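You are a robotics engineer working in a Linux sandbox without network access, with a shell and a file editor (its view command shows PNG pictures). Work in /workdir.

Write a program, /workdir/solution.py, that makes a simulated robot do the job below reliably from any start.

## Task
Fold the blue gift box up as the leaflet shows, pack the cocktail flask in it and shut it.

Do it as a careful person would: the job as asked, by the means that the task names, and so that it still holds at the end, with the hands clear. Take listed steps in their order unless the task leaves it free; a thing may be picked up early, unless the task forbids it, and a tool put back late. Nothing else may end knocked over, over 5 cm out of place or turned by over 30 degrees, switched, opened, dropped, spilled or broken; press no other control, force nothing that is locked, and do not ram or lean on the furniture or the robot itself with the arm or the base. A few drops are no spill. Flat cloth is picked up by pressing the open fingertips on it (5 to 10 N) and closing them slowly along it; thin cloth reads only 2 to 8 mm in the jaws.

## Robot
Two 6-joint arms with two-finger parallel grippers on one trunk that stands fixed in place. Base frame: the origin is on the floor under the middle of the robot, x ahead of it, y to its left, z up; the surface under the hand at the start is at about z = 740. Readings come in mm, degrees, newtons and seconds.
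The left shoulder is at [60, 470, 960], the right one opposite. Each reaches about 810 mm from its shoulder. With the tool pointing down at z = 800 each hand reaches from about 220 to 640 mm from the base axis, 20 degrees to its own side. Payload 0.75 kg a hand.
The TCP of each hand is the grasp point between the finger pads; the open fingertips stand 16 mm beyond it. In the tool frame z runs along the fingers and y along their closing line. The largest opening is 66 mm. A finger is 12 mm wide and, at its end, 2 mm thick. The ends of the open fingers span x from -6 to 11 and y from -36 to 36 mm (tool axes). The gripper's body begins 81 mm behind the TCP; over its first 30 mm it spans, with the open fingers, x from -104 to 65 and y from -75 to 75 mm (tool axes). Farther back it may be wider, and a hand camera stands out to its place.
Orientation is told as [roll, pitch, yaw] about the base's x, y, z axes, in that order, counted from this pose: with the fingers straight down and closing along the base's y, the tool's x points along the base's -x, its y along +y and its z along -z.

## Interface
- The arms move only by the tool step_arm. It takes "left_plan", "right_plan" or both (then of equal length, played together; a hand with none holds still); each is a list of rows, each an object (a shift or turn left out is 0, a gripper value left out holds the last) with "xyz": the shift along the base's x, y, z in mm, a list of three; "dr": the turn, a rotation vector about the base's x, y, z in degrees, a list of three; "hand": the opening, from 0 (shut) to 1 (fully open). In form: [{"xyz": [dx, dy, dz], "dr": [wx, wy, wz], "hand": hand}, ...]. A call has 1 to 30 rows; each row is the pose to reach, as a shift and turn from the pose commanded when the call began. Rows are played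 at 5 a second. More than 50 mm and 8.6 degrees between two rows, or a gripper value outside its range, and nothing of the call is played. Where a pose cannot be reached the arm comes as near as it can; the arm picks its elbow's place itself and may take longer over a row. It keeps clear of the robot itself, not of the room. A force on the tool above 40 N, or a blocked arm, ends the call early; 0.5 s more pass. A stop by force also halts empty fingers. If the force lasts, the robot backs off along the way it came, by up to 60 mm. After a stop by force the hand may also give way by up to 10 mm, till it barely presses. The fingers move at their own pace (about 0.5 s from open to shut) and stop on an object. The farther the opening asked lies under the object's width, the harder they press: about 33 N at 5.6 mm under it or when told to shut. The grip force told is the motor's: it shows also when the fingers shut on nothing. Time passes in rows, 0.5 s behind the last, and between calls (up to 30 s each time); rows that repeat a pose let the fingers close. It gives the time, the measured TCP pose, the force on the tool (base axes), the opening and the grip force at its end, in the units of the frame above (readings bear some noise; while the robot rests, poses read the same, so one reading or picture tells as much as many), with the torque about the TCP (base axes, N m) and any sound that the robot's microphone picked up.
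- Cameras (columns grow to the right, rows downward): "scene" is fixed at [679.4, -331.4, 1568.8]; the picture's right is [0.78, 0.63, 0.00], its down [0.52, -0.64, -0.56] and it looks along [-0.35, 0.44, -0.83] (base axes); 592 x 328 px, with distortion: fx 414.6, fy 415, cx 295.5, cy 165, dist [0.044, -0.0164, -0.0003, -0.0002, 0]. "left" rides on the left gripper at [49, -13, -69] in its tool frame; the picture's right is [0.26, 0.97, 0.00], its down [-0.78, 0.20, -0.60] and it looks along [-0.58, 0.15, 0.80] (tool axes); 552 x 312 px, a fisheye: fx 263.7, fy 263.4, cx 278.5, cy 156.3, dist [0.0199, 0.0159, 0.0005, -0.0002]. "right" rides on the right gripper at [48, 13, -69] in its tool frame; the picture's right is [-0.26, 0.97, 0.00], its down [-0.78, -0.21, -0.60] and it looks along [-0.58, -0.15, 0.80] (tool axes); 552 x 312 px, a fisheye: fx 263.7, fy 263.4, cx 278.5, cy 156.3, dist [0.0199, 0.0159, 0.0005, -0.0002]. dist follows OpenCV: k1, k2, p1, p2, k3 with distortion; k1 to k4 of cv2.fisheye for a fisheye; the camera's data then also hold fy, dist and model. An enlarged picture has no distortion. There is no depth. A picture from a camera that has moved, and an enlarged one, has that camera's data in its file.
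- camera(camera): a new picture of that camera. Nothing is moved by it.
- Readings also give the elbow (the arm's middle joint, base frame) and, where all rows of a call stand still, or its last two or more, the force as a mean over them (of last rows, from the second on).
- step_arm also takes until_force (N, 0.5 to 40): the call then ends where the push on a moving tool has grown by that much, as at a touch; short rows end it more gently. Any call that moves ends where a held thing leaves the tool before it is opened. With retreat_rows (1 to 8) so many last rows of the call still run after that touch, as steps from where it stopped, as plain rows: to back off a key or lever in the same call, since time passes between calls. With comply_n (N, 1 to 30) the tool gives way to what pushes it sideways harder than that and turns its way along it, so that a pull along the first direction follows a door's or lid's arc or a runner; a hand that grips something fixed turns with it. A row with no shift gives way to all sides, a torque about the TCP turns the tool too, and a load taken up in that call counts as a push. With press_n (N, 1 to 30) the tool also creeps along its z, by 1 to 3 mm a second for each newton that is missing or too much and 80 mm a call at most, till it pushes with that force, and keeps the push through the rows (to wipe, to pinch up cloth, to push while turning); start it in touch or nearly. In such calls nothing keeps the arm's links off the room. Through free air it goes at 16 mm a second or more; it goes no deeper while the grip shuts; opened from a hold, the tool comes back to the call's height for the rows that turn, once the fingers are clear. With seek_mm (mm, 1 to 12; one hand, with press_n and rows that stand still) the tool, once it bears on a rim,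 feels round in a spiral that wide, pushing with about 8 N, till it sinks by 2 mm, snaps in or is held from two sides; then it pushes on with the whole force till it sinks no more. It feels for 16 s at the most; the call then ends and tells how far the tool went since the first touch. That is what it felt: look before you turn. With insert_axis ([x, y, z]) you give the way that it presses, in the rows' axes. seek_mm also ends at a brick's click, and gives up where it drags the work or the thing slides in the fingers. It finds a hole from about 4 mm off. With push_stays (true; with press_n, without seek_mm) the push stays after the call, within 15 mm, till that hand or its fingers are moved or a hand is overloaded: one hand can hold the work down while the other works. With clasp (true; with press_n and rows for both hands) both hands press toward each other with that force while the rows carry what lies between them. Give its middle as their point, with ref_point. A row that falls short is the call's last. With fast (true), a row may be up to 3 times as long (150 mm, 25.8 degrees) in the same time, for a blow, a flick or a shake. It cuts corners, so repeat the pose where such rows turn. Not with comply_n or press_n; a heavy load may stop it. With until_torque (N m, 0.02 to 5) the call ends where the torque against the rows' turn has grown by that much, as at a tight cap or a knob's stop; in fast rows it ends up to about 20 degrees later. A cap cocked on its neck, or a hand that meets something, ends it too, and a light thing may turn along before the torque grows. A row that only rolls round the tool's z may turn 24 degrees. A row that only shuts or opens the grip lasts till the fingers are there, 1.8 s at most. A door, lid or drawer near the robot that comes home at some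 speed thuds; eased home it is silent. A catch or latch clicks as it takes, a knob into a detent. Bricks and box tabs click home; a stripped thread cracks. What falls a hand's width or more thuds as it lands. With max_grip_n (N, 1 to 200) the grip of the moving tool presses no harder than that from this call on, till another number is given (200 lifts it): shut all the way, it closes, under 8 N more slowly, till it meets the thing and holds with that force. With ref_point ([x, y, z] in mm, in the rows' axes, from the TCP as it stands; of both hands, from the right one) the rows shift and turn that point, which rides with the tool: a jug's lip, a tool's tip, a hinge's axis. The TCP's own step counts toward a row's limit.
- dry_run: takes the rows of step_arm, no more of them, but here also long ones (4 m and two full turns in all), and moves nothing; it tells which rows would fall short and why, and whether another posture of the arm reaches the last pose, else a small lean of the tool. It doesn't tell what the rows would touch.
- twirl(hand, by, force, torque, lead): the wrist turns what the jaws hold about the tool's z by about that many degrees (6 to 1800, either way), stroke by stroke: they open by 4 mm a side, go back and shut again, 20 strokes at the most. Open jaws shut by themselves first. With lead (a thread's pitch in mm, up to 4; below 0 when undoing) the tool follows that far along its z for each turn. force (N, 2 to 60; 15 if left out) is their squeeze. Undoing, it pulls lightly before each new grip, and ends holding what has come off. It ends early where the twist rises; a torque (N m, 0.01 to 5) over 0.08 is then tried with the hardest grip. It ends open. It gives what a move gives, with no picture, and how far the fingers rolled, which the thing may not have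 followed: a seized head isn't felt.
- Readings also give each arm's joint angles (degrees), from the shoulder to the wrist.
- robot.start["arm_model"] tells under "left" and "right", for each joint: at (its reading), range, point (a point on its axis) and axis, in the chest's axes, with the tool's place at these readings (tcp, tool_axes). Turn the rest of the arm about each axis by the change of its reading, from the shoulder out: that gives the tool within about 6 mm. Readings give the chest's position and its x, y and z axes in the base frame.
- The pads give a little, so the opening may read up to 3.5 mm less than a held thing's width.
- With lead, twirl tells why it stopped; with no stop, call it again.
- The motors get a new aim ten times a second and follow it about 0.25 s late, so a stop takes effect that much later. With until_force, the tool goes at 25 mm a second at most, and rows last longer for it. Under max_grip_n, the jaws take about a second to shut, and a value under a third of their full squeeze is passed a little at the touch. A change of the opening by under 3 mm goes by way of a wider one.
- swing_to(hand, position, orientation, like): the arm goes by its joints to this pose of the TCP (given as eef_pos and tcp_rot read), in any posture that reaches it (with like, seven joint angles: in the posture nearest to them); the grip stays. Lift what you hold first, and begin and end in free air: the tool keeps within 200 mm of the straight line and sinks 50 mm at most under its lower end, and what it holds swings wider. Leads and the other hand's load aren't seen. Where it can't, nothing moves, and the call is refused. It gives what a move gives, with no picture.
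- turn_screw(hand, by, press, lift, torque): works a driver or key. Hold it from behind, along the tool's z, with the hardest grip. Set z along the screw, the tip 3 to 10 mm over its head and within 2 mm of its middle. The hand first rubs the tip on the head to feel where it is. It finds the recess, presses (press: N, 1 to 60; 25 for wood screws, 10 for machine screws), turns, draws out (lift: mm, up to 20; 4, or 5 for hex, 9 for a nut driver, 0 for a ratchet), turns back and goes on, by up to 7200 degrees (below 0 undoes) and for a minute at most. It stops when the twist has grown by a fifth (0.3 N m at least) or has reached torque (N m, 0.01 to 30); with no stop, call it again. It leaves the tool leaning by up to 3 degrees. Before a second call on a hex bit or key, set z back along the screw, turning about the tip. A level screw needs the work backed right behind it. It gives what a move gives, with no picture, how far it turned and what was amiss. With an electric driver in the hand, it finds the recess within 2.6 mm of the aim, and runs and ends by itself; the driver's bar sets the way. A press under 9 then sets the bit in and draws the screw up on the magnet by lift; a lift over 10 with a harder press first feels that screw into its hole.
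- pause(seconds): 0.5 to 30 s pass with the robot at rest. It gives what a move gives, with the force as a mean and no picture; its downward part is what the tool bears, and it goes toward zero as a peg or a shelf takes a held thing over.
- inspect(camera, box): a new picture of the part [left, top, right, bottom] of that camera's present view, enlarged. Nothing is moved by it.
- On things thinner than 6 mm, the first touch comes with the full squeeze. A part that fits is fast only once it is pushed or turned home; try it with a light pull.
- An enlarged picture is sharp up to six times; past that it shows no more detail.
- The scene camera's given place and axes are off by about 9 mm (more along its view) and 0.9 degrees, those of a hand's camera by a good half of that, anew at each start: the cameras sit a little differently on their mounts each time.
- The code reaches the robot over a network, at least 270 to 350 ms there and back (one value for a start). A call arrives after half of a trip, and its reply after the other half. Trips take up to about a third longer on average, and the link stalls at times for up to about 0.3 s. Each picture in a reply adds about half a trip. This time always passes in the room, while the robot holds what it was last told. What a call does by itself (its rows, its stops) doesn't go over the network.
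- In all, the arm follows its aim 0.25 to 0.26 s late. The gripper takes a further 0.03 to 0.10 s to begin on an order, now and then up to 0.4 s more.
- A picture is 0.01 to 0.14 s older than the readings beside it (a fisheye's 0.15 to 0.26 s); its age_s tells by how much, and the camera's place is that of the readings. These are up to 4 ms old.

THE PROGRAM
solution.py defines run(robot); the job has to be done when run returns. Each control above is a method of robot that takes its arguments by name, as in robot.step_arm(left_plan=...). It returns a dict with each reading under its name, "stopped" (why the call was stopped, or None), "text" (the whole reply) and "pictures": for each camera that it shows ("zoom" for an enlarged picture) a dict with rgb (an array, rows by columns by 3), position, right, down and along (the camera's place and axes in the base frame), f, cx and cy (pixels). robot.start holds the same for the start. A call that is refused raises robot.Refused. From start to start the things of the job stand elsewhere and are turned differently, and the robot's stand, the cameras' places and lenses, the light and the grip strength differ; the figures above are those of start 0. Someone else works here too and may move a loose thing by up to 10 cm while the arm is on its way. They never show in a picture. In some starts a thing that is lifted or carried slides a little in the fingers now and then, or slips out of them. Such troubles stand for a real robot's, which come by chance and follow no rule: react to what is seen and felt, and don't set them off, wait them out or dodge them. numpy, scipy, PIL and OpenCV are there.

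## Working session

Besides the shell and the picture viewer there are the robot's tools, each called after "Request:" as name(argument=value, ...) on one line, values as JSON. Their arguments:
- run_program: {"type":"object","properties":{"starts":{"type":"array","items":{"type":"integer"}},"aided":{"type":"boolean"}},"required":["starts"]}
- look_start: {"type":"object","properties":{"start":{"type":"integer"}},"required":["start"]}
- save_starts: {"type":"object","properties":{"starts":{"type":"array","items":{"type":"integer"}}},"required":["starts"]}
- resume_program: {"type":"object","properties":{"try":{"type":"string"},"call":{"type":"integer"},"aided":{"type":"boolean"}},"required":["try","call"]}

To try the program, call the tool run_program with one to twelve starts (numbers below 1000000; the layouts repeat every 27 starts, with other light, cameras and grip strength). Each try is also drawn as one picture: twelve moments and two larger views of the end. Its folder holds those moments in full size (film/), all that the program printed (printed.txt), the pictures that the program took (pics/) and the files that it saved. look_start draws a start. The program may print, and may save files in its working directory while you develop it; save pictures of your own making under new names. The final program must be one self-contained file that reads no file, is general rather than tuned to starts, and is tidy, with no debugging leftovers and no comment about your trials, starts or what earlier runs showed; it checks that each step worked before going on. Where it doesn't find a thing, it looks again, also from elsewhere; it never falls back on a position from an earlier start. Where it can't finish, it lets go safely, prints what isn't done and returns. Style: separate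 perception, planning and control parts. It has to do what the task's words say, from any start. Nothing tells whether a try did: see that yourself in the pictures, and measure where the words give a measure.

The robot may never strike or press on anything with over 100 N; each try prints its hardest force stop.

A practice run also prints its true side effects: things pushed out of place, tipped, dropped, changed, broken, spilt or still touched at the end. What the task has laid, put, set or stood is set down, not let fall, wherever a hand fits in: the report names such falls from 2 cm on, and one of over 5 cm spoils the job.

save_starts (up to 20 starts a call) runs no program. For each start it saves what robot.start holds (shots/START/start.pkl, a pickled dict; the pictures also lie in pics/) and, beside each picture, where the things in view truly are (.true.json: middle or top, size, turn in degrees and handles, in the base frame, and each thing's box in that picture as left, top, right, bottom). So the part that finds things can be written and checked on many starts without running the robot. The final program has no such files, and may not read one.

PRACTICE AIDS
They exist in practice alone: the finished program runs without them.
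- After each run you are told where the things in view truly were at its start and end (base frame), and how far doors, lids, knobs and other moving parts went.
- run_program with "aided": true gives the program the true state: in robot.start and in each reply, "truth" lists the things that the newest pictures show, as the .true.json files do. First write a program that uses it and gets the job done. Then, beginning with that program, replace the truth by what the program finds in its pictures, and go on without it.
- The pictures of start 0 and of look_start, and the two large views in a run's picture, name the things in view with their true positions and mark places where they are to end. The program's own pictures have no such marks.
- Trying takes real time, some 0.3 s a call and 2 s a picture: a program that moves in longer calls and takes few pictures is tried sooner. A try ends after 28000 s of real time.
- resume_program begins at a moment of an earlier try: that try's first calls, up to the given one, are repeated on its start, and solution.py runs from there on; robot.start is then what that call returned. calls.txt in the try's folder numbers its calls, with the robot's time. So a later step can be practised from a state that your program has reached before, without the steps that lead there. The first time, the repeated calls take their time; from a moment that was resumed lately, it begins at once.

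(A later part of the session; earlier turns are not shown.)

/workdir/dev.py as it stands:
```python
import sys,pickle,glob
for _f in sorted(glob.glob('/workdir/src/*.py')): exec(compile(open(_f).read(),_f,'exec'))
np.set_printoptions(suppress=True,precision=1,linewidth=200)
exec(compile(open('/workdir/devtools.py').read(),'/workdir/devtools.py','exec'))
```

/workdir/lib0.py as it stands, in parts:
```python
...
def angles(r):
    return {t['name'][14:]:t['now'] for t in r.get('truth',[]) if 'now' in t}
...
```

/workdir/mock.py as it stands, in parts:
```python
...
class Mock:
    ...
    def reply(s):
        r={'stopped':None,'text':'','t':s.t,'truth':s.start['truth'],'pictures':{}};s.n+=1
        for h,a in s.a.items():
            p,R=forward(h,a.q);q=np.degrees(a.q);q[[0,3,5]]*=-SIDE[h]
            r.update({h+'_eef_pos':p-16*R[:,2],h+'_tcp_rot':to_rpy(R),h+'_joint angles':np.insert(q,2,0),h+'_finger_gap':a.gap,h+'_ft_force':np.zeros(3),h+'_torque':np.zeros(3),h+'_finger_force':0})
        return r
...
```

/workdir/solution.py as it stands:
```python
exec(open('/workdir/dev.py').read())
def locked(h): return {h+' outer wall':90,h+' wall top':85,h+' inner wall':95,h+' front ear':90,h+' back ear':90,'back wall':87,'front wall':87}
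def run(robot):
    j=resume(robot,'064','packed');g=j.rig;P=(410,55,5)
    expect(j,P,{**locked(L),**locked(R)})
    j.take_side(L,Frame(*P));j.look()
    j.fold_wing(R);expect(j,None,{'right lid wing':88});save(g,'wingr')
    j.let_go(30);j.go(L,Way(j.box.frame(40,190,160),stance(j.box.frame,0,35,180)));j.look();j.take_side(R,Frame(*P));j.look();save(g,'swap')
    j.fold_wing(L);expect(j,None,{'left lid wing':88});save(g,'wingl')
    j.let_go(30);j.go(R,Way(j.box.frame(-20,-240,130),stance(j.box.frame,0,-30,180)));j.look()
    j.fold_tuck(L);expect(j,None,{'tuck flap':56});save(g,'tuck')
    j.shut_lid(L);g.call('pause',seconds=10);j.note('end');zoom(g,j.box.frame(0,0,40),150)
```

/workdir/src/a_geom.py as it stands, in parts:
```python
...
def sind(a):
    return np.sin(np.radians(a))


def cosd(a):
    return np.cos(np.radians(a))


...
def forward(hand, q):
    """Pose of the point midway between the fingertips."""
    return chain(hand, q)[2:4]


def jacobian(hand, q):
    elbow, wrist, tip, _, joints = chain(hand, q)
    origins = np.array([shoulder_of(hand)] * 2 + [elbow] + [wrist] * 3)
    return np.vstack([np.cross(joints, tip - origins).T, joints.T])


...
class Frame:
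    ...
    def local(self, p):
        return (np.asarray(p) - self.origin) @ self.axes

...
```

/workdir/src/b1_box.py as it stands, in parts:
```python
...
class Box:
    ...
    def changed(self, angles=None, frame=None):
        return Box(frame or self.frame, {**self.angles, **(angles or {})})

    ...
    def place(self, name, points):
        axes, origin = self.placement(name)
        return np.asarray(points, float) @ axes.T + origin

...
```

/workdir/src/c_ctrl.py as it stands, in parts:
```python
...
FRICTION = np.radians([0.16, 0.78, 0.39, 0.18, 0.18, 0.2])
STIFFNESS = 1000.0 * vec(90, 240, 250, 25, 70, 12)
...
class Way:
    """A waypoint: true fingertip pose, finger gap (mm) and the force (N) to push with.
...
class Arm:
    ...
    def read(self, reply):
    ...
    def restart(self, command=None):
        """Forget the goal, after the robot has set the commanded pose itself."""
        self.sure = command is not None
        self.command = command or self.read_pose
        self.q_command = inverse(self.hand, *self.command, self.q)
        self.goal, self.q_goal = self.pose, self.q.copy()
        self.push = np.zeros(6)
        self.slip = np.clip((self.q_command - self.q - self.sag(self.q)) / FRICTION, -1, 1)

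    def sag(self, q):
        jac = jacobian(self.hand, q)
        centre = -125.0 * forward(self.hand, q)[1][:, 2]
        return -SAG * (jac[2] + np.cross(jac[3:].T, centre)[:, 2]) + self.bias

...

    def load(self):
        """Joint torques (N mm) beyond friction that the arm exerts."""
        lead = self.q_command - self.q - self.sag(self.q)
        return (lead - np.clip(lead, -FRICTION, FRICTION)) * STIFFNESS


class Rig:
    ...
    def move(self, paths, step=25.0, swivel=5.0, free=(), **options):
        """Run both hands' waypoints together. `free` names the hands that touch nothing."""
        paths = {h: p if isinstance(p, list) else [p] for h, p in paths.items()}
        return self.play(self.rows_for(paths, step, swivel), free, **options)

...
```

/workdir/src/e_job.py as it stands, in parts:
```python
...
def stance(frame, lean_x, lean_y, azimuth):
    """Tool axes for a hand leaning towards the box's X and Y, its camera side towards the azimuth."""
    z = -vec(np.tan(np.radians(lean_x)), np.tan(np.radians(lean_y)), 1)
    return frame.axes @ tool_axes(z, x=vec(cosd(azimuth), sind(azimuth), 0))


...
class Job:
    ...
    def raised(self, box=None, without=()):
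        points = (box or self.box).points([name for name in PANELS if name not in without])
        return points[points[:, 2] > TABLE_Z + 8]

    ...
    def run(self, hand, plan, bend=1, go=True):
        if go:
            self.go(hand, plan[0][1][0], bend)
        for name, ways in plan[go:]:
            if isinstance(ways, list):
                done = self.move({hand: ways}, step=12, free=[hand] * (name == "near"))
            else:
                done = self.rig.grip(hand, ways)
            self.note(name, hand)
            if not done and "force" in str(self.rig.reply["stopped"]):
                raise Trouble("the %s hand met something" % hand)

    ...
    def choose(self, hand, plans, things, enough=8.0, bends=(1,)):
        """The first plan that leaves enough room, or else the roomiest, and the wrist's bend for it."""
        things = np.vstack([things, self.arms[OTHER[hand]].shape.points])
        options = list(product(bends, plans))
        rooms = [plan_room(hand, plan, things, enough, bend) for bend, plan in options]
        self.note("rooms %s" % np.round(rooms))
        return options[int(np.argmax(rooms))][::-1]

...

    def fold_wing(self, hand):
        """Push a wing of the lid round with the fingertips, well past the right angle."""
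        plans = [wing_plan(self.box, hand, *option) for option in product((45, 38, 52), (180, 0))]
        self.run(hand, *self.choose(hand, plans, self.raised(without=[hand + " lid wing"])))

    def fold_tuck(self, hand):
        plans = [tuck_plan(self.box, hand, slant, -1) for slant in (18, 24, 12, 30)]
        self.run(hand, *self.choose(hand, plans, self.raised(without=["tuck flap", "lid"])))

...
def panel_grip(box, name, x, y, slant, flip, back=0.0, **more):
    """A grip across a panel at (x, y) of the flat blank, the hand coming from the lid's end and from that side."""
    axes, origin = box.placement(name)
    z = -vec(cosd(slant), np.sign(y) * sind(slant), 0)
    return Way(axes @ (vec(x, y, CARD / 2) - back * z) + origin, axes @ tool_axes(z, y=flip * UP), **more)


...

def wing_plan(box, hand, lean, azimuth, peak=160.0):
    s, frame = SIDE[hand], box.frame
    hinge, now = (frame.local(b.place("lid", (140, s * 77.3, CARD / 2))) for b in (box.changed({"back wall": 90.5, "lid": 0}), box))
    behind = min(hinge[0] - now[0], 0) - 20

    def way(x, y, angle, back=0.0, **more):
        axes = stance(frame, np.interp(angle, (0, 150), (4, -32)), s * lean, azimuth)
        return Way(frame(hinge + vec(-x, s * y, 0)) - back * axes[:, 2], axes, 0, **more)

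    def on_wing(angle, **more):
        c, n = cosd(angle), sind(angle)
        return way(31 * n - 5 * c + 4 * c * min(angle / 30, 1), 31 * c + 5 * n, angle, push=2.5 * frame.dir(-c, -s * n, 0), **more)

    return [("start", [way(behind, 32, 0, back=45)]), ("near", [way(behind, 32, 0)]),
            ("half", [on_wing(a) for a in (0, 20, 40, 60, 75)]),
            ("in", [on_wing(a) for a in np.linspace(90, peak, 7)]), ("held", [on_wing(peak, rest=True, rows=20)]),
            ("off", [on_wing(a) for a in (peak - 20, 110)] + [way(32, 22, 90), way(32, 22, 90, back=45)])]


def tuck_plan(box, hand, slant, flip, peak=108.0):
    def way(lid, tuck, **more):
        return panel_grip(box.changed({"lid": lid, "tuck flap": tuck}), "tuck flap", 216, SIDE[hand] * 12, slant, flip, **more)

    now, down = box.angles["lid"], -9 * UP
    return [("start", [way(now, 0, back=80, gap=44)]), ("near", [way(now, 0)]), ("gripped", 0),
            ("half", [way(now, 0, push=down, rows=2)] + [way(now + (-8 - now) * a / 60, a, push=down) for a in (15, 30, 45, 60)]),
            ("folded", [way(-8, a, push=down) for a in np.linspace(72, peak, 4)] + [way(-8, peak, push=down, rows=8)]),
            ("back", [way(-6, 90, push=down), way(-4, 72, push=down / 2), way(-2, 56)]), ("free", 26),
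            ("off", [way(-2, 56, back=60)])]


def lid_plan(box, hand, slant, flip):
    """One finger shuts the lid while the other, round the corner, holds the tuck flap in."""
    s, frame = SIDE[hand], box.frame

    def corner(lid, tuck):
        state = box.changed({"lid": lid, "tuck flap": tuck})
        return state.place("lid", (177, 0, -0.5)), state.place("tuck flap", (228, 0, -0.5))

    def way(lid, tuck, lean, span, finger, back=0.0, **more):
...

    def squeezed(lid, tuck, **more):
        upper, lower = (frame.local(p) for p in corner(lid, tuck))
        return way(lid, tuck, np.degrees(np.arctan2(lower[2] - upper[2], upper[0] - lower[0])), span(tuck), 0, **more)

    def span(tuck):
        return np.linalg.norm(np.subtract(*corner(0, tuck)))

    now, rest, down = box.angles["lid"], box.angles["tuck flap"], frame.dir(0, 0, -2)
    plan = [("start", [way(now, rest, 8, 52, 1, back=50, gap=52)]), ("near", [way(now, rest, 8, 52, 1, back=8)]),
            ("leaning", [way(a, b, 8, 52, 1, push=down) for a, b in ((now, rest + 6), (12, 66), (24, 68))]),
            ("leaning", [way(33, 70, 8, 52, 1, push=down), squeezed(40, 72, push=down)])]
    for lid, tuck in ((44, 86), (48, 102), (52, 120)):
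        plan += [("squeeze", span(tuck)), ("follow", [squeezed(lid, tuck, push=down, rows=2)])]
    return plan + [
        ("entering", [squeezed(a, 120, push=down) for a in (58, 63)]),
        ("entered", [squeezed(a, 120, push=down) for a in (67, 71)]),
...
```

```bash
cd /workdir && cut -c1-170 runs/065_start9/printed.txt | head -30
```

```text
rooms [  8.   0.   3. -20.   8.   8.]  bw=83 fw=83 lbe=89 lfe=89 liw=99 low=89 lwt=80 rbe=89 rfe=90 riw=96 row=89 rwt=84 box 409 52 741 h6 t0 
near [-11.5  85.   28.6] e[ 0.5  0.1 -0.4] 0.4 F[-3.  5.  4.] g30.5 fw=82 l=-2 
gripped [-11.4  83.9  28.3] e[ 0.7 -0.3 -0.7] 0.2 F[-4.  5.  3.] g8.4 liw=100 low=90 box 409 53 742 h6 t0 
carried [-10.9  84.2  28.4] e[0.1 1.9 0.1] 1.0 F[ 0.  3. 23.] g8.4 fw=83 rfe=89 rwt=83 box 409 57 741 h5 t0 
rooms [  3. -99.   0. -99.   8. -99.]  
near [  80.8 -109.    88.5] e[-2.6  0.3 -1.5] 0.9 F[-10.  -5.   2.] g0.0 box 410 57 741 h5 t0 
half [ 15.6 -82.2  91.3] e[-6.1  7.7  1.3] 1.3 F[ 8.  7. -6.] g0.0 liw=99 lwt=81 rlw=2 box 409 57 742 h5 t0 
in [ 41.4 -50.2  92.8] e[ 2.6 -0.5  2.8] 0.8 F[-6. -6.  4.] g0.0 bw=84 box 410 57 741 h5 t0 
held [ 43.  -50.3  93.1] e[ 4.4 -0.5  3.1] 1.0 F[-1. -0. -2.] g0.0 
off [   9.1 -132.9  119.8] e[0.4 1.  2.6] 0.4 F[ 7.  6. -5.] g0.0 
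== wingr t=533.0
rooms [ 8.  8.  3. -2.  8.  8.]  lwt=80 
near [-10.5 -87.1  29.6] e[ 1.5 -2.1  0.6] 0.5 F[-6. -7.  3.] g30.0 liw=98 
gripped [-10.6 -85.   29.6] e[ 2.1 -1.3  0.6] 0.6 F[-4. -5.  3.] g8.4 row=90 rwt=84 box 410 56 741 h6 t0 
carried [-10.4 -85.   29.4] e[ 0.3 -1.4 -0.2] 1.2 F[ 3.  1. 18.] g8.4 box 410 53 742 h6 t1 
== swap t=552.3
rooms [  6.   6. -99. -99.   8.   8.]  
near [ 79.2 108.8  90.6] e[-0.8 -0.5  0.6] 0.5 F[-6.  3.  4.] g0.0 low=89 box 410 53 742 h5 t0 
half [18.3 85.5 91.1] e[-3.  -5.   1.1] 0.9 F[ 8. -3. -6.] g0.0 
in [43.9 50.4 92.3] e[4.5 0.  2.4] 0.6 F[-4.  4.  2.] g0.0 box 410 52 742 h5 t0 
held [46.1 51.2 92.4] e[6.4 0.9 2.4] 1.0 F[ 2. -1. -1.] g0.0 
off [ 10.9 134.5 118.5] e[ 0.4 -0.2  1.3] 0.5 F[ 5. -3. -7.] g0.0 lwt=81 
== wingl t=568.6
rooms [8. 8. 8. 3.]  row=89 box 410 52 741 h5 t0 
near [ 65.   13.  165.7] e[-1.2  0.9  0.3] 0.1 F[ 1. -1.  3.] g44.2 
gripped [ 65.5  12.7 164.7] e[-0.6  0.7 -0.6] 0.4 F[ 2. -2.  4.] g2.0 l=2 
half [ 66.3  13.1 157.9] e[ 0.9  1.7 -0.6] 0.6 F[ 1. -2. 14.] g2.0 tf=55 box 410 52 746 h5 t6 
folded [ 64.5  12.7 147. ] e[ 4.1  1.2 -0.8] 0.7 F[-1.  2. 14.] g2.0 tf=106 box 410 52 748 h5 t7 
back [ 60.6  12.8 158.9] e[-0.1  0.6 -1.2] 0.8 F[ 0. -2. -5.] g2.0 tf=56 box 409 52 742 h5 t0 
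free [ 60.6  12.2 159.9] e[-0.  -0.5 -0.3] 0.7 F[ 1. -2. -5.] g25.8 box 409 52 741 h5 t0 
```

```bash
cd /workdir
python - <<'E'
s=open('src/c_ctrl.py').read()
s=s.replace('''        self.command = command or self.read_pose
''','''        self.command = command or forward(self.hand, self.q + self.sag(self.q))
''')
s=s.replace('''    def load(self):
        """Joint torques (N mm) beyond friction that the arm exerts."""
        lead = self.q_command - self.q - self.sag(self.q)
        return (lead - np.clip(lead, -FRICTION, FRICTION)) * STIFFNESS
''','''    def stiffness(self, direction):
        """Newtons for each mm that the fingertips are pushed that way."""
        return 1 / ((direction @ jacobian(self.hand, self.q)[:3]) ** 2 / STIFFNESS).sum()
''')
open('src/c_ctrl.py','w').write(s)
s=open('src/e_job.py').read()
a=s.index('    def fold_wing(');b=s.index('    def fold_tuck(')
s=s[:a]+'''    def fold_wing(self, hand, peak=158.0):
        """Push a wing of the lid round with the fingertips, well past the right angle."""
        arm, wings = self.arms[hand], [Wing(self.box, hand, *option) for option in product((46, 40, 52), (180, 0))]
        plans = [wing.plan(peak) for wing in wings]
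        plan, _ = self.choose(hand, plans, self.raised(without=[hand + " lid wing"]), enough=2)
        wing, force = wings[[p is plan for p in plans].index(True)], 2.0
        self.run(hand, plan[:2])
        for angle in np.linspace(12, peak, 8):
            way, normal = wing.on(angle, force), wing.normal(angle)
            self.run(hand, [("wing %d %.1f" % (angle, force), [way])], go=False)
            force = np.clip(force + 0.8 * (way.tip - arm.tip) @ normal * arm.stiffness(normal), 1.5, 6.0 if angle < 110 else 3.5)
        self.run(hand, plan[3:], go=False)

'''+s[b:]
a=s.index('def wing_plan(');b=s.index('def tuck_plan(')
s=s[:a]+'''class Wing:
    """The ways of a hand that pushes a wing of the lid round."""

    def __init__(self, box, hand, lean, azimuth):
        self.frame, self.side, self.lean, self.azimuth = box.frame, SIDE[hand], lean, azimuth
        self.now, upright = (box.frame.local(b.place("lid", (148, self.side * 77.3, CARD / 2)))
                             for b in (box, box.changed({"back wall": 91, "lid": 2})))
        self.hinge = (self.now + upright) / 2

    def way(self, x, y, angle, back=0.0, **more):
        axes = stance(self.frame, np.interp(angle, (0, 150), (6, -32)), self.side * self.lean, self.azimuth)
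        return Way(self.frame(self.hinge + vec(-x, self.side * y, 0)) - back * axes[:, 2], axes, 0, **more)

    def normal(self, angle):
        return self.frame.dir(-cosd(angle), -self.side * sind(angle), 0)

    def on(self, angle, force, **more):
        c, n = cosd(angle), sind(angle)
        return self.way(29 * n - 5 * c + 4 * min(c, 0), 29 * c + 5 * n, angle, push=force * self.normal(angle), **more)

    def plan(self, peak):
        behind = self.hinge[0] - self.now[0] - 20
        return [("start", [self.way(behind, 29, 0, back=45)]), ("near", [self.way(behind, 29, 0)]),
                ("round", [self.on(a, 3) for a in np.linspace(12, peak, 8)]),
                ("held", [self.on(peak, 2.5, rest=True, rows=20)]),
                ("off", [self.on(a, 1) for a in (peak - 20, 110)] + [self.way(30, 22, 90), self.way(30, 22, 90, back=45)])]


'''+s[b:]
a=s.index('def tuck_plan(');b=s.index('def lid_plan(')
s=s[:a]+'''def tuck_plan(box, hand, slant, flip, peak=108.0):
    def way(state, **more):
        return panel_grip(state, "tuck flap", 216, SIDE[hand] * 12, slant, flip, **more)

    def folded(tuck, force, **more):
        return way(box.changed({"back wall": 91, "lid": -2, "tuck flap": tuck}), push=-force * UP, **more)

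    return [("start", [way(box, back=80, gap=44)]), ("near", [way(box)]), ("gripped", 0),
            ("half", [way(box, push=-5 * UP, rows=2)] + [folded(a, 9) for a in (0, 15, 30, 45, 60)]),
            ("folded", [folded(a, 9) for a in np.linspace(72, peak, 4)] + [folded(peak, 9, rows=8)]),
            ("back", [folded(90, 9), folded(72, 5), folded(56, 0)]), ("free", 26), ("off", [folded(56, 0, back=60)])]


'''+s[b:]
s=s.replace('''        state = box.changed({"lid": lid, "tuck flap": tuck})
        return state.place''','''        state = box.changed({"back wall": 91, "lid": lid - 1, "tuck flap": tuck})
        return state.place''')
s=s.replace('''    now, rest, down = box.angles["lid"], box.angles["tuck flap"], frame.dir(0, 0, -2)''','''    now, rest, down = box.angles["lid"] + 1.5 * (box.angles["back wall"] - 91), box.angles["tuck flap"], -2 * UP''')
s=s.replace('''                done = self.move({hand: ways}, step=12, free=[hand] * (name == "near"))
''','''                done = self.move({hand: ways}, step=12, free=[hand] * (name == "near"))
                if not done and "held thing" in str(self.rig.reply["stopped"]):
                    self.note("again", hand)
                    done = self.move({hand: ways[-1]}, step=12)
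''')
open('src/e_job.py','w').write(s)
E
python mock.py 9 2>&1 | grep -E "^(rooms|flask|stance|side|take |ear|wing|MOCK|==|Trace|.*Error|.*Trouble|  File)" | cut -c1-150
```

```text
rooms [  8.   2.   4. -17.   2.   8.]  bw=87 fw=87 lbe=90 lfe=90 liw=95 low=90 lwt=85 rbe=90 rfe=90 riw=95 row=90 rwt=85 box 410 55 741 h5 t0 
rooms [  2. -99.   2. -99.   2. -99.]  
wing 12 2.0 [  45.3 -102.2   97.1] e[-5.9  4.5 -0.8] 0.9 F[0. 0. 0.] g0.0 
wing 32 1.5 [  36.1 -100.1   97.8] e[-4.8  4.3 -0.1] 0.7 F[0. 0. 0.] g0.0 
wing 53 1.5 [ 27.5 -94.   98.3] e[-4.5  4.5  0.4] 0.6 F[0. 0. 0.] g0.0 
wing 74 1.5 [ 22.2 -85.7  98.7] e[-3.6  4.1  0.8] 0.5 F[0. 0. 0.] g0.0 
wing 95 1.5 [ 21.2 -76.3  99. ] e[-2.3  3.2  1.1] 0.3 F[0. 0. 0.] g0.0 
wing 116 1.5 [ 25.5 -67.  100. ] e[-0.5  2.   2.1] 0.3 F[0. 0. 0.] g0.0 
wing 137 1.5 [ 33.1 -59.3  99.2] e[1.1 0.2 1.3] 0.2 F[0. 0. 0.] g0.0 
wing 158 1.5 [ 43.5 -53.9  99.1] e[ 2.9 -1.6  1.2] 0.4 F[0. 0. 0.] g0.0 
== wingr t=34.2
rooms [ 8.  5.  4. -2.  2. -5.]  rlw=88 
== swap t=56.0
rooms [  2.   2. -99. -99.   2.   2.]  
wing 12 2.0 [ 46.1 103.8  97.1] e[-5.2 -2.9 -0.8] 0.9 F[0. 0. 0.] g0.0 
wing 32 1.5 [ 37.  101.5  97.8] e[-3.9 -2.9 -0.1] 0.6 F[0. 0. 0.] g0.0 
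wing 53 1.5 [28.6 95.4 98.2] e[-3.4 -3.1  0.3] 0.6 F[0. 0. 0.] g0.0 
wing 74 1.5 [23.3 86.9 98.7] e[-2.5 -2.9  0.8] 0.4 F[0. 0. 0.] g0.0 
wing 95 1.5 [22.1 77.2 99. ] e[-1.4 -2.3  1.1] 0.3 F[0. 0. 0.] g0.0 
wing 116 1.5 [25.9 67.4 99.3] e[-0.  -1.5  1.4] 0.3 F[0. 0. 0.] g0.0 
wing 137 1.5 [33.2 59.1 99.2] e[ 1.2 -0.3  1.3] 0.3 F[0. 0. 0.] g0.0 
wing 158 1.5 [43.  53.2 99. ] e[2.4 0.9 1.1] 0.4 F[0. 0. 0.] g0.0 
== wingl t=76.0
rooms [ 1. -3. -5. -5.]  llw=88 
== tuck t=107.4
rooms [  8.   8. -99.   6.]  tf=56 
MOCK done: 75 calls 153 s
```

```bash
cd /workdir && sed -i 's/"back wall": 91, "lid": -2, "tuck flap": tuck/"back wall": 91, "lid": -1 - tuck \/ 15, "tuck flap": tuck/' src/e_job.py && python mock.py 9 2>&1 | grep -E "^(rooms|MOCK|Trace|.*Error|.*Trouble|  File)" | cut -c1-150
```

```text
rooms [  8.   2.   4. -17.   2.   8.]  bw=87 fw=87 lbe=90 lfe=90 liw=95 low=90 lwt=85 rbe=90 rfe=90 riw=95 row=90 rwt=85 box 410 55 741 h5 t0 
rooms [  2. -99.   2. -99.   2. -99.]  
rooms [ 8.  5.  4. -2.  2. -5.]  rlw=88 
rooms [  2.   2. -99. -99.   2.   2.]  
rooms [2. 3. 0. 2.]  llw=88 
rooms [  8.   8. -99.   6.]  tf=56 
MOCK done: 75 calls 153 s
```

Request:
resume_program(try="064_start9", call=213, aided=true)

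```text
start 9: the program ran to its end; ended at 670 s after 72 calls; force stops 0; side effects: w box flap is still touched; picture: runs/066_start9/film.png
truly, at the start (base frame, mm): blue gift box middle [314.0, 98.0, 741.0], turned -86.0 degrees; cocktail flask middle [482.0, -138.0, 752.0], turned -127.0 degrees; blue gift box inside top [318.0, 98.0, 743.0], turned -86.0 degrees; blue gift box right inner wall middle [324.0, -73.0, 741.0], turned to 0.0 degrees (shut 90.0, open 0.0); blue gift box right wall top middle [322.0, -45.0, 741.0], turned to -0.0 degrees (shut 90.0, open 0.0); blue gift box right outer wall middle [321.0, -16.0, 741.0], turned to -0.0 degrees (shut 90.0, open 0.0); blue gift box left outer wall middle [307.0, 212.0, 741.0], turned to -0.0 degrees (shut 90.0, open 0.0); blue gift box right back ear middle [396.0, -5.0, 741.0], turned to 0.0 degrees (shut 90.0, open 0.0); blue gift box back wall middle [391.0, 102.0, 741.0], turned to -0.0 degrees (shut 90.0, open 0.0); blue gift box left back ear middle [382.0, 209.0, 741.0], turned to 0.0 degrees (shut 90.0, open 0.0); blue gift box left wall top middle [305.0, 240.0, 741.0], turned to -0.0 degrees (shut 90.0, open 0.0); blue gift box front wall middle [237.0, 93.0, 741.0], turned to 0.0 degrees (shut 90.0, open 0.0); blue gift box left front ear middle [231.0, 200.0, 741.0], turned to -0.0 degrees (shut 90.0, open 0.0); blue gift box right front ear middle [245.0, -14.0, 741.0], turned to -0.0 degrees (shut 90.0, open 0.0); blue gift box left inner wall middle [303.0, 268.0, 741.0], turned to 0.0 degrees (shut 90.0, open 0.0); blue gift box lid middle [466.0, 107.0, 741.0], turned to -0.0 degrees (shut 90.0, open 0.0)
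truly, at the end (base frame, mm): blue gift box middle [334.0, 42.0, 756.0], turned -85.0 degrees; cocktail flask middle [359.0, 42.0, 762.0], turned -86.0 degrees; blue gift box inside top [338.0, 43.0, 756.0], turned -85.0 degrees; blue gift box tuck flap middle [371.0, 45.0, 896.0], turned to 73.7 degrees (shut 90.0, open 0.0); blue gift box lid middle [394.0, 47.0, 841.0], turned to 17.3 degrees (shut 90.0, open 0.0); blue gift box left lid wing middle [370.0, 125.0, 841.0], turned to 83.0 degrees (shut 90.0, open 0.0); blue gift box left wall top middle [341.0, 128.0, 805.0], turned to 84.1 degrees (shut 90.0, open 0.0); blue gift box left inner wall middle [335.0, 124.0, 782.0], turned to 95.1 degrees (shut 90.0, open 0.0); blue gift box back wall middle [390.0, 47.0, 766.0], turned to 91.4 degrees (shut 90.0, open 0.0); blue gift box right lid wing middle [400.0, -48.0, 841.0], turned to 7.4 degrees (shut 90.0, open 0.0); blue gift box left outer wall middle [334.0, 131.0, 781.0], turned to 89.5 degrees (shut 90.0, open 0.0); blue gift box front wall middle [290.0, 38.0, 795.0], turned to 84.9 degrees (shut 90.0, open 0.0); blue gift box left front ear middle [304.0, 125.0, 790.0], turned to 89.4 degrees (shut 90.0, open 0.0); blue gift box left back ear middle [361.0, 130.0, 770.0], turned to 89.4 degrees (shut 90.0, open 0.0); blue gift box right wall top middle [356.0, -41.0, 805.0], turned to 94.5 degrees (shut 90.0, open 0.0); blue gift box right inner wall middle [348.0, -38.0, 781.0], turned to 84.7 degrees (shut 90.0, open 0.0)
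truly, parts that move: blue gift box right inner wall turns from 90 (shut) to 0 (open) degrees: 0 at the start, 0 to 96.8 on the way, 84.7 at the end; blue gift box right wall top turns from 90 (shut) to 0 (open) degrees: -0 at the start, -0 to 95.1 on the way, 94.5 at the end; blue gift box right outer wall turns from 90 (shut) to 0 (open) degrees: -0 at the start, -0 to 90.3 on the way, 89.4 at the end; blue gift box left outer wall turns from 90 (shut) to 0 (open) degrees: -0 at the start, -0 to 90.5 on the way, 89.5 at the end; blue gift box right back ear turns from 90 (shut) to 0 (open) degrees: 0 at the start, 0 to 89.7 on the way, 89.4 at the end; blue gift box back wall turns from 90 (shut) to 0 (open) degrees: -0 at the start, -0 to 91.5 on the way, 91.4 at the end; blue gift box left back ear turns from 90 (shut) to 0 (open) degrees: 0 at the start, 0 to 89.9 on the way, 89.4 at the end; blue gift box left wall top turns from 90 (shut) to 0 (open) degrees: -0 at the start, -0 to 85.4 on the way, 84.1 at the end
 12.4 164.7] e[ 0.1  0.5 -1.3] 0.4 F[ 1. -1.  5.] g2.0 
half [ 42.5  12.8 158.5] e[-0.7  1.  -1. ] 0.7 F[-0. -0. 13.] g2.0 l=2 tf=55 box 410 51 744 h5 t3 
folded [ 48.2  12.  148.2] e[ 2.1  0.1 -0.4] 0.4 F[-1.  4. 14.] g2.0 tf=106 box 411 51 744 h5 t3 
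back [ 44.3  12.4 161. ] e[1.1 0.9 0.7] 0.9 F[ 1. -2. -7.] g2.0 tf=54 box 414 52 742 h4 t1 
free [ 43.3  11.5 163.3] e[1.1 0.  3. ] 0.7 F[ 0. -3. -5.] g25.8 box 414 52 741 h4 t0 
off [ -1.   28.  197.7] e[ 2.  -1.9  2.4] 0.6 F[ 4. -8. -4.] g25.8 
== tuck t=617.5
rooms [  8.   8. -99.   6.]  
near [ 63.4   2.8 176.2] e[-1.1  0.8  0.8] 0.3 F[ 1. -2.  3.] g51.8 
leaning [ 12.3   1.6 140.5] e[ 2.2  1.6 -1.8] 0.5 F[ 11. -10.   1.] g51.8 bw=92 low=90 l=22 tf=73 
leaning [ -6.5  -0.  121. ] e[ 8.2 -0.2  3.8] 1.0 F[-3.  4.  4.] g52.6 l=28 riw=90 rlw=30 rwt=89 tf=85 box 412 52 741 h4 t0 
squeeze [ -1.5  -0.1 119.9] e[ 7.8 -0.3  2.7] 0.8 F[-2.  4.  6.] g40.6 fw=84 riw=89 rlw=28 rwt=90 tf=97 box 406 51 741 h5 t0 
follow [ -5.7   0.4 112.8] e[6.5 0.2 3.2] 0.6 F[ 8. -9.  2.] g40.9 llw=84 l=32 riw=88 rlw=25 rwt=91 tf=104 
squeeze [ -5.    0.3 112.6] e[0. 0. 0.] 0.0 F[ 2. -3.  3.] g37.0 l=33 riw=87 rlw=22 rwt=92 tf=109 box 405 51 741 h5 t0 stopped in row 1 (left hand): the held thing left the tool; the commanded pose is now the measured one
follow [ -9.9   0.2 103.1] e[1.4 0.6 1. ] 0.4 F[ 4. -7.  2.] g38.9 llw=85 low=89 l=37 riw=86 rlw=18 rwt=94 tf=114 box 404 52 741 h6 t0 
squeeze [ -2.4   0.1 103.4] e[0.3 0.3 1.3] 0.3 F[ 1. -1. -1.] g26.9 low=90 rlw=19 tf=135 box 395 51 741 h5 t0 
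follow [-1.5 -0.9 97.4] e[-0.4 -0.7  1.9] 0.4 F[ 3. -8.  0.] g30.2 low=89 rlw=18 tf=137 box 394 51 741 h5 t0 
entering [-7.9 -0.7 79.7] e[-0.4 -0.4 -1.4] 0.3 F[ 0. -2.  7.] g29.4 fw=85 llw=88 low=90 l=53 riw=84 rlw=3 rwt=95 tf=141 
entered [-12.2  -0.5  69.7] e[-1.5 -0.2 -0.2] 0.2 F[ 1. -2.  5.] g29.7 l=62 rlw=-6 tf=140 
loose [-11.5   1.4  81.9] e[14.7  0.8 12.7] 1.8 F[ 0.  4. 11.] g58.0 llw=86 l=41 rlw=7 tf=78 box 394 50 741 h6 t0 
again [22.2  3.1 69.8] e[0. 0. 0.] 0.0 F[ 7. -7.  2.] g55.7 llw=83 l=17 tf=128 box 356 49 744 h5 t3 stopped in row 9 (left hand): the held thing left the tool; the commanded pose is now the measured one
shut [23.4  4.3 66.4] e[12.5  4.7  4.6] 1.8 F[ 0.  6. 17.] g56.3 l=14 tf=130 box 352 48 741 h4 t0 
held [25.8  8.  64.5] e[6.4 6.4 2.7] 1.4 F[ 1.  2. 15.] g54.0 riw=85 rwt=94 tf=136 box 344 46 742 h1 t0 
off [ 26.5  19.7 135. ] e[-3.6 -1.   1.9] 0.6 F[ 1. -1. -5.] g56.3 bw=91 l=17 tf=74 box 334 42 756 h5 t16 
end
```

```bash
cd /workdir && cut -c1-170 runs/066_start9/printed.txt | head -46
```

```text
rooms [  8.   0.   3. -20.   8.   8.]  bw=83 fw=83 lbe=89 lfe=89 liw=99 low=89 lwt=80 rbe=89 rfe=90 riw=96 row=89 rwt=84 box 409 52 741 h6 t0 
near [-11.1  85.5  28.6] e[ 0.9  0.6 -0.4] 0.3 F[-3.  5.  4.] g30.5 fw=82 l=-2 
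gripped [-10.6  83.7  28.7] e[ 1.7 -0.6 -0.3] 0.2 F[-4.  6.  3.] g8.4 liw=100 low=90 box 409 53 742 h6 t0 
carried [-10.6  84.5  28.4] e[ 0.8  0.8 -0.3] 0.8 F[ 3. -2. 22.] g8.4 fw=83 rfe=89 rwt=83 box 411 56 742 h5 t0 
rooms [  2. -99.   2. -99.   2. -99.]  
near [  83.9 -106.1   96.8] e[-0.9  0.7 -0.7] 0.7 F[-12.  -6.   3.] g0.0 lwt=81 
wing 12 2.0 [  58.2 -108.9   97.1] e[ 1.6 -1.8 -0.4] 0.5 F[14.  5. -4.] g0.0 bw=84 liw=99 rlw=14 
wing 32 2.5 [  48.8 -104.1   98.6] e[1.5 0.2 1.1] 0.7 F[13.  5. -5.] g0.0 bw=89 lwt=82 rlw=18 box 410 56 742 h5 t0 
wing 53 2.7 [  44.6 -100.8  100. ] e[ 5.4 -2.7  2.5] 0.7 F[14.  4. -4.] g0.0 rlw=28 box 410 55 742 h4 t0 
wing 74 3.7 [ 38.6 -91.9 100.9] e[ 6.1 -2.2  3.4] 1.1 F[10.  2. -5.] g0.0 lbe=90 liw=98 l=6 rlw=52 box 409 55 742 h4 t0 
wing 95 4.6 [ 41.1 -86.2 100.5] e[10.8 -6.1  3.1] 1.4 F[12.  2. -5.] g0.0 lfe=90 lwt=83 l=5 rlw=62 row=90 box 409 55 743 h4 t1 
wing 116 6.0 [ 50.3 -82.8 101.4] e[ 17.6 -12.7   3.9] 2.1 F[ 9. -1. -0.] g0.0 rlw=50 box 409 56 744 h4 t2 
wing 137 3.5 [ 56.8 -76.6 103.3] e[ 20.4 -14.6   5.9] 2.9 F[-4. -9.  5.] g0.0 liw=97 lwt=84 rlw=55 box 410 56 745 h5 t2 
wing 158 1.5 [ 62.2 -75.7 101.2] e[ 20.2 -18.9   3.8] 2.9 F[-5. -9.  8.] g0.0 l=4 rlw=62 box 412 58 744 h6 t2 
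held [ 61.4 -75.4 102.3] e[ 20.1 -17.6   4.8] 2.8 F[ 2. -4.  2.] g0.0 liw=96 lwt=85 rlw=61 box 413 58 745 h7 t2 
off [  38.5 -124.2  129.4] e[0.9 2.3 1.3] 0.6 F[ 7.  7. -6.] g0.0 bw=92 liw=95 rlw=34 box 401 53 741 h0 t0 
== wingr t=538.1
rooms [  1.   4.   3. -14. -11.   3.]  lbe=89 lwt=84 box 402 53 741 h2 t0 
near [-14.8 -88.1  26.5] e[-2.8 -3.2 -2.5] 1.4 F[-5. -9.  3.] g30.0 lfe=89 
gripped [-14.8 -84.7  26.4] e[-2.3 -2.5 -2.6] 1.3 F[-3. -6.  3.] g8.4 rbe=90 rfe=90 riw=97 rwt=84 box 402 50 742 h2 t0 
carried [-14.8 -84.8  26.4] e[-0.4 -0.2  0. ] 0.8 F[ 8.  6. 20.] g8.4 rlw=33 box 409 52 741 h6 t0 
== swap t=561.7
rooms [  2.   2. -99. -99.   1.   1.]  
near [ 68.2 105.1  98.2] e[-0.1 -1.2  0.3] 0.5 F[-5.  4.  2.] g0.0 riw=96 
wing 12 2.0 [ 49.8 107.3  98.3] e[1.7 0.7 0.4] 0.3 F[11. -3. -4.] g0.0 llw=12 
wing 32 2.5 [ 40.6 105.1  99.3] e[2.3 0.8 1.4] 0.3 F[10. -1. -5.] g0.0 llw=24 rwt=85 
wing 53 3.1 [30.2 97.7 99. ] e[ 0.2 -0.7  1.1] 0.5 F[ 9. -2. -5.] g0.0 llw=47 box 408 52 742 h6 t0 
wing 74 3.0 [24.6 89.9 99.5] e[ 1.1 -0.3  1.5] 0.4 F[ 8. -2.  1.] g0.0 llw=67 riw=95 
wing 95 3.0 [21.  79.9 99.3] e[0.3 0.  1.4] 0.7 F[ 7. -3.  0.] g0.0 llw=86 
wing 116 3.0 [24.7 70.4 99.6] e[2.2 1.  1.7] 0.4 F[-0.  3.  4.] g0.0 llw=103 box 409 52 742 h6 t0 
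wing 137 2.9 [31.  61.4 99.4] e[3.3 1.1 1.4] 0.4 F[-5.  7.  4.] g0.0 llw=127 l=-2 rwt=86 box 409 52 742 h5 t0 
wing 158 1.5 [38.1 55.7 99.1] e[2.3 2.4 1.2] 0.2 F[-5.  7.  4.] g0.0 llw=146 l=-3 box 409 51 742 h5 t0 
held [37.7 56.  99.8] e[3.3 1.8 1.9] 0.5 F[-0.  0. -0.] g0.0 llw=143 low=89 l=-4 riw=94 box 410 51 742 h5 t0 
off [  7.2 131.4 129.4] e[ 1.  -0.7  0.9] 0.2 F[ 6. -4. -5.] g0.0 bw=90 llw=83 rfe=89 l=0 box 410 51 741 h5 t0 
== wingl t=581.9
rooms [5. 3. 3. 2.]  row=89 
near [ 52.3  12.4 165.7] e[-0.1  0.4 -0.3] 0.3 F[-0.  1.  3.] g44.2 rbe=89 
gripped [ 52.5  12.4 164.7] e[ 0.1  0.5 -1.3] 0.4 F[ 1. -1.  5.] g2.0 
half [ 42.5  12.8 158.5] e[-0.7  1.  -1. ] 0.7 F[-0. -0. 13.] g2.0 l=2 tf=55 box 410 51 744 h5 t3 
folded [ 48.2  12.  148.2] e[ 2.1  0.1 -0.4] 0.4 F[-1.  4. 14.] g2.0 tf=106 box 411 51 744 h5 t3 
back [ 44.3  12.4 161. ] e[1.1 0.9 0.7] 0.9 F[ 1. -2. -7.] g2.0 tf=54 box 414 52 742 h4 t1 
free [ 43.3  11.5 163.3] e[1.1 0.  3. ] 0.7 F[ 0. -3. -5.] g25.8 box 414 52 741 h4 t0 
off [ -1.   28.  197.7] e[ 2.  -1.9  2.4] 0.6 F[ 4. -8. -4.] g25.8 
== tuck t=617.5
rooms [  8.   8. -99.   6.]  
near [ 63.4   2.8 176.2] e[-1.1  0.8  0.8] 0.3 F[ 1. -2.  3.] g51.8 
```

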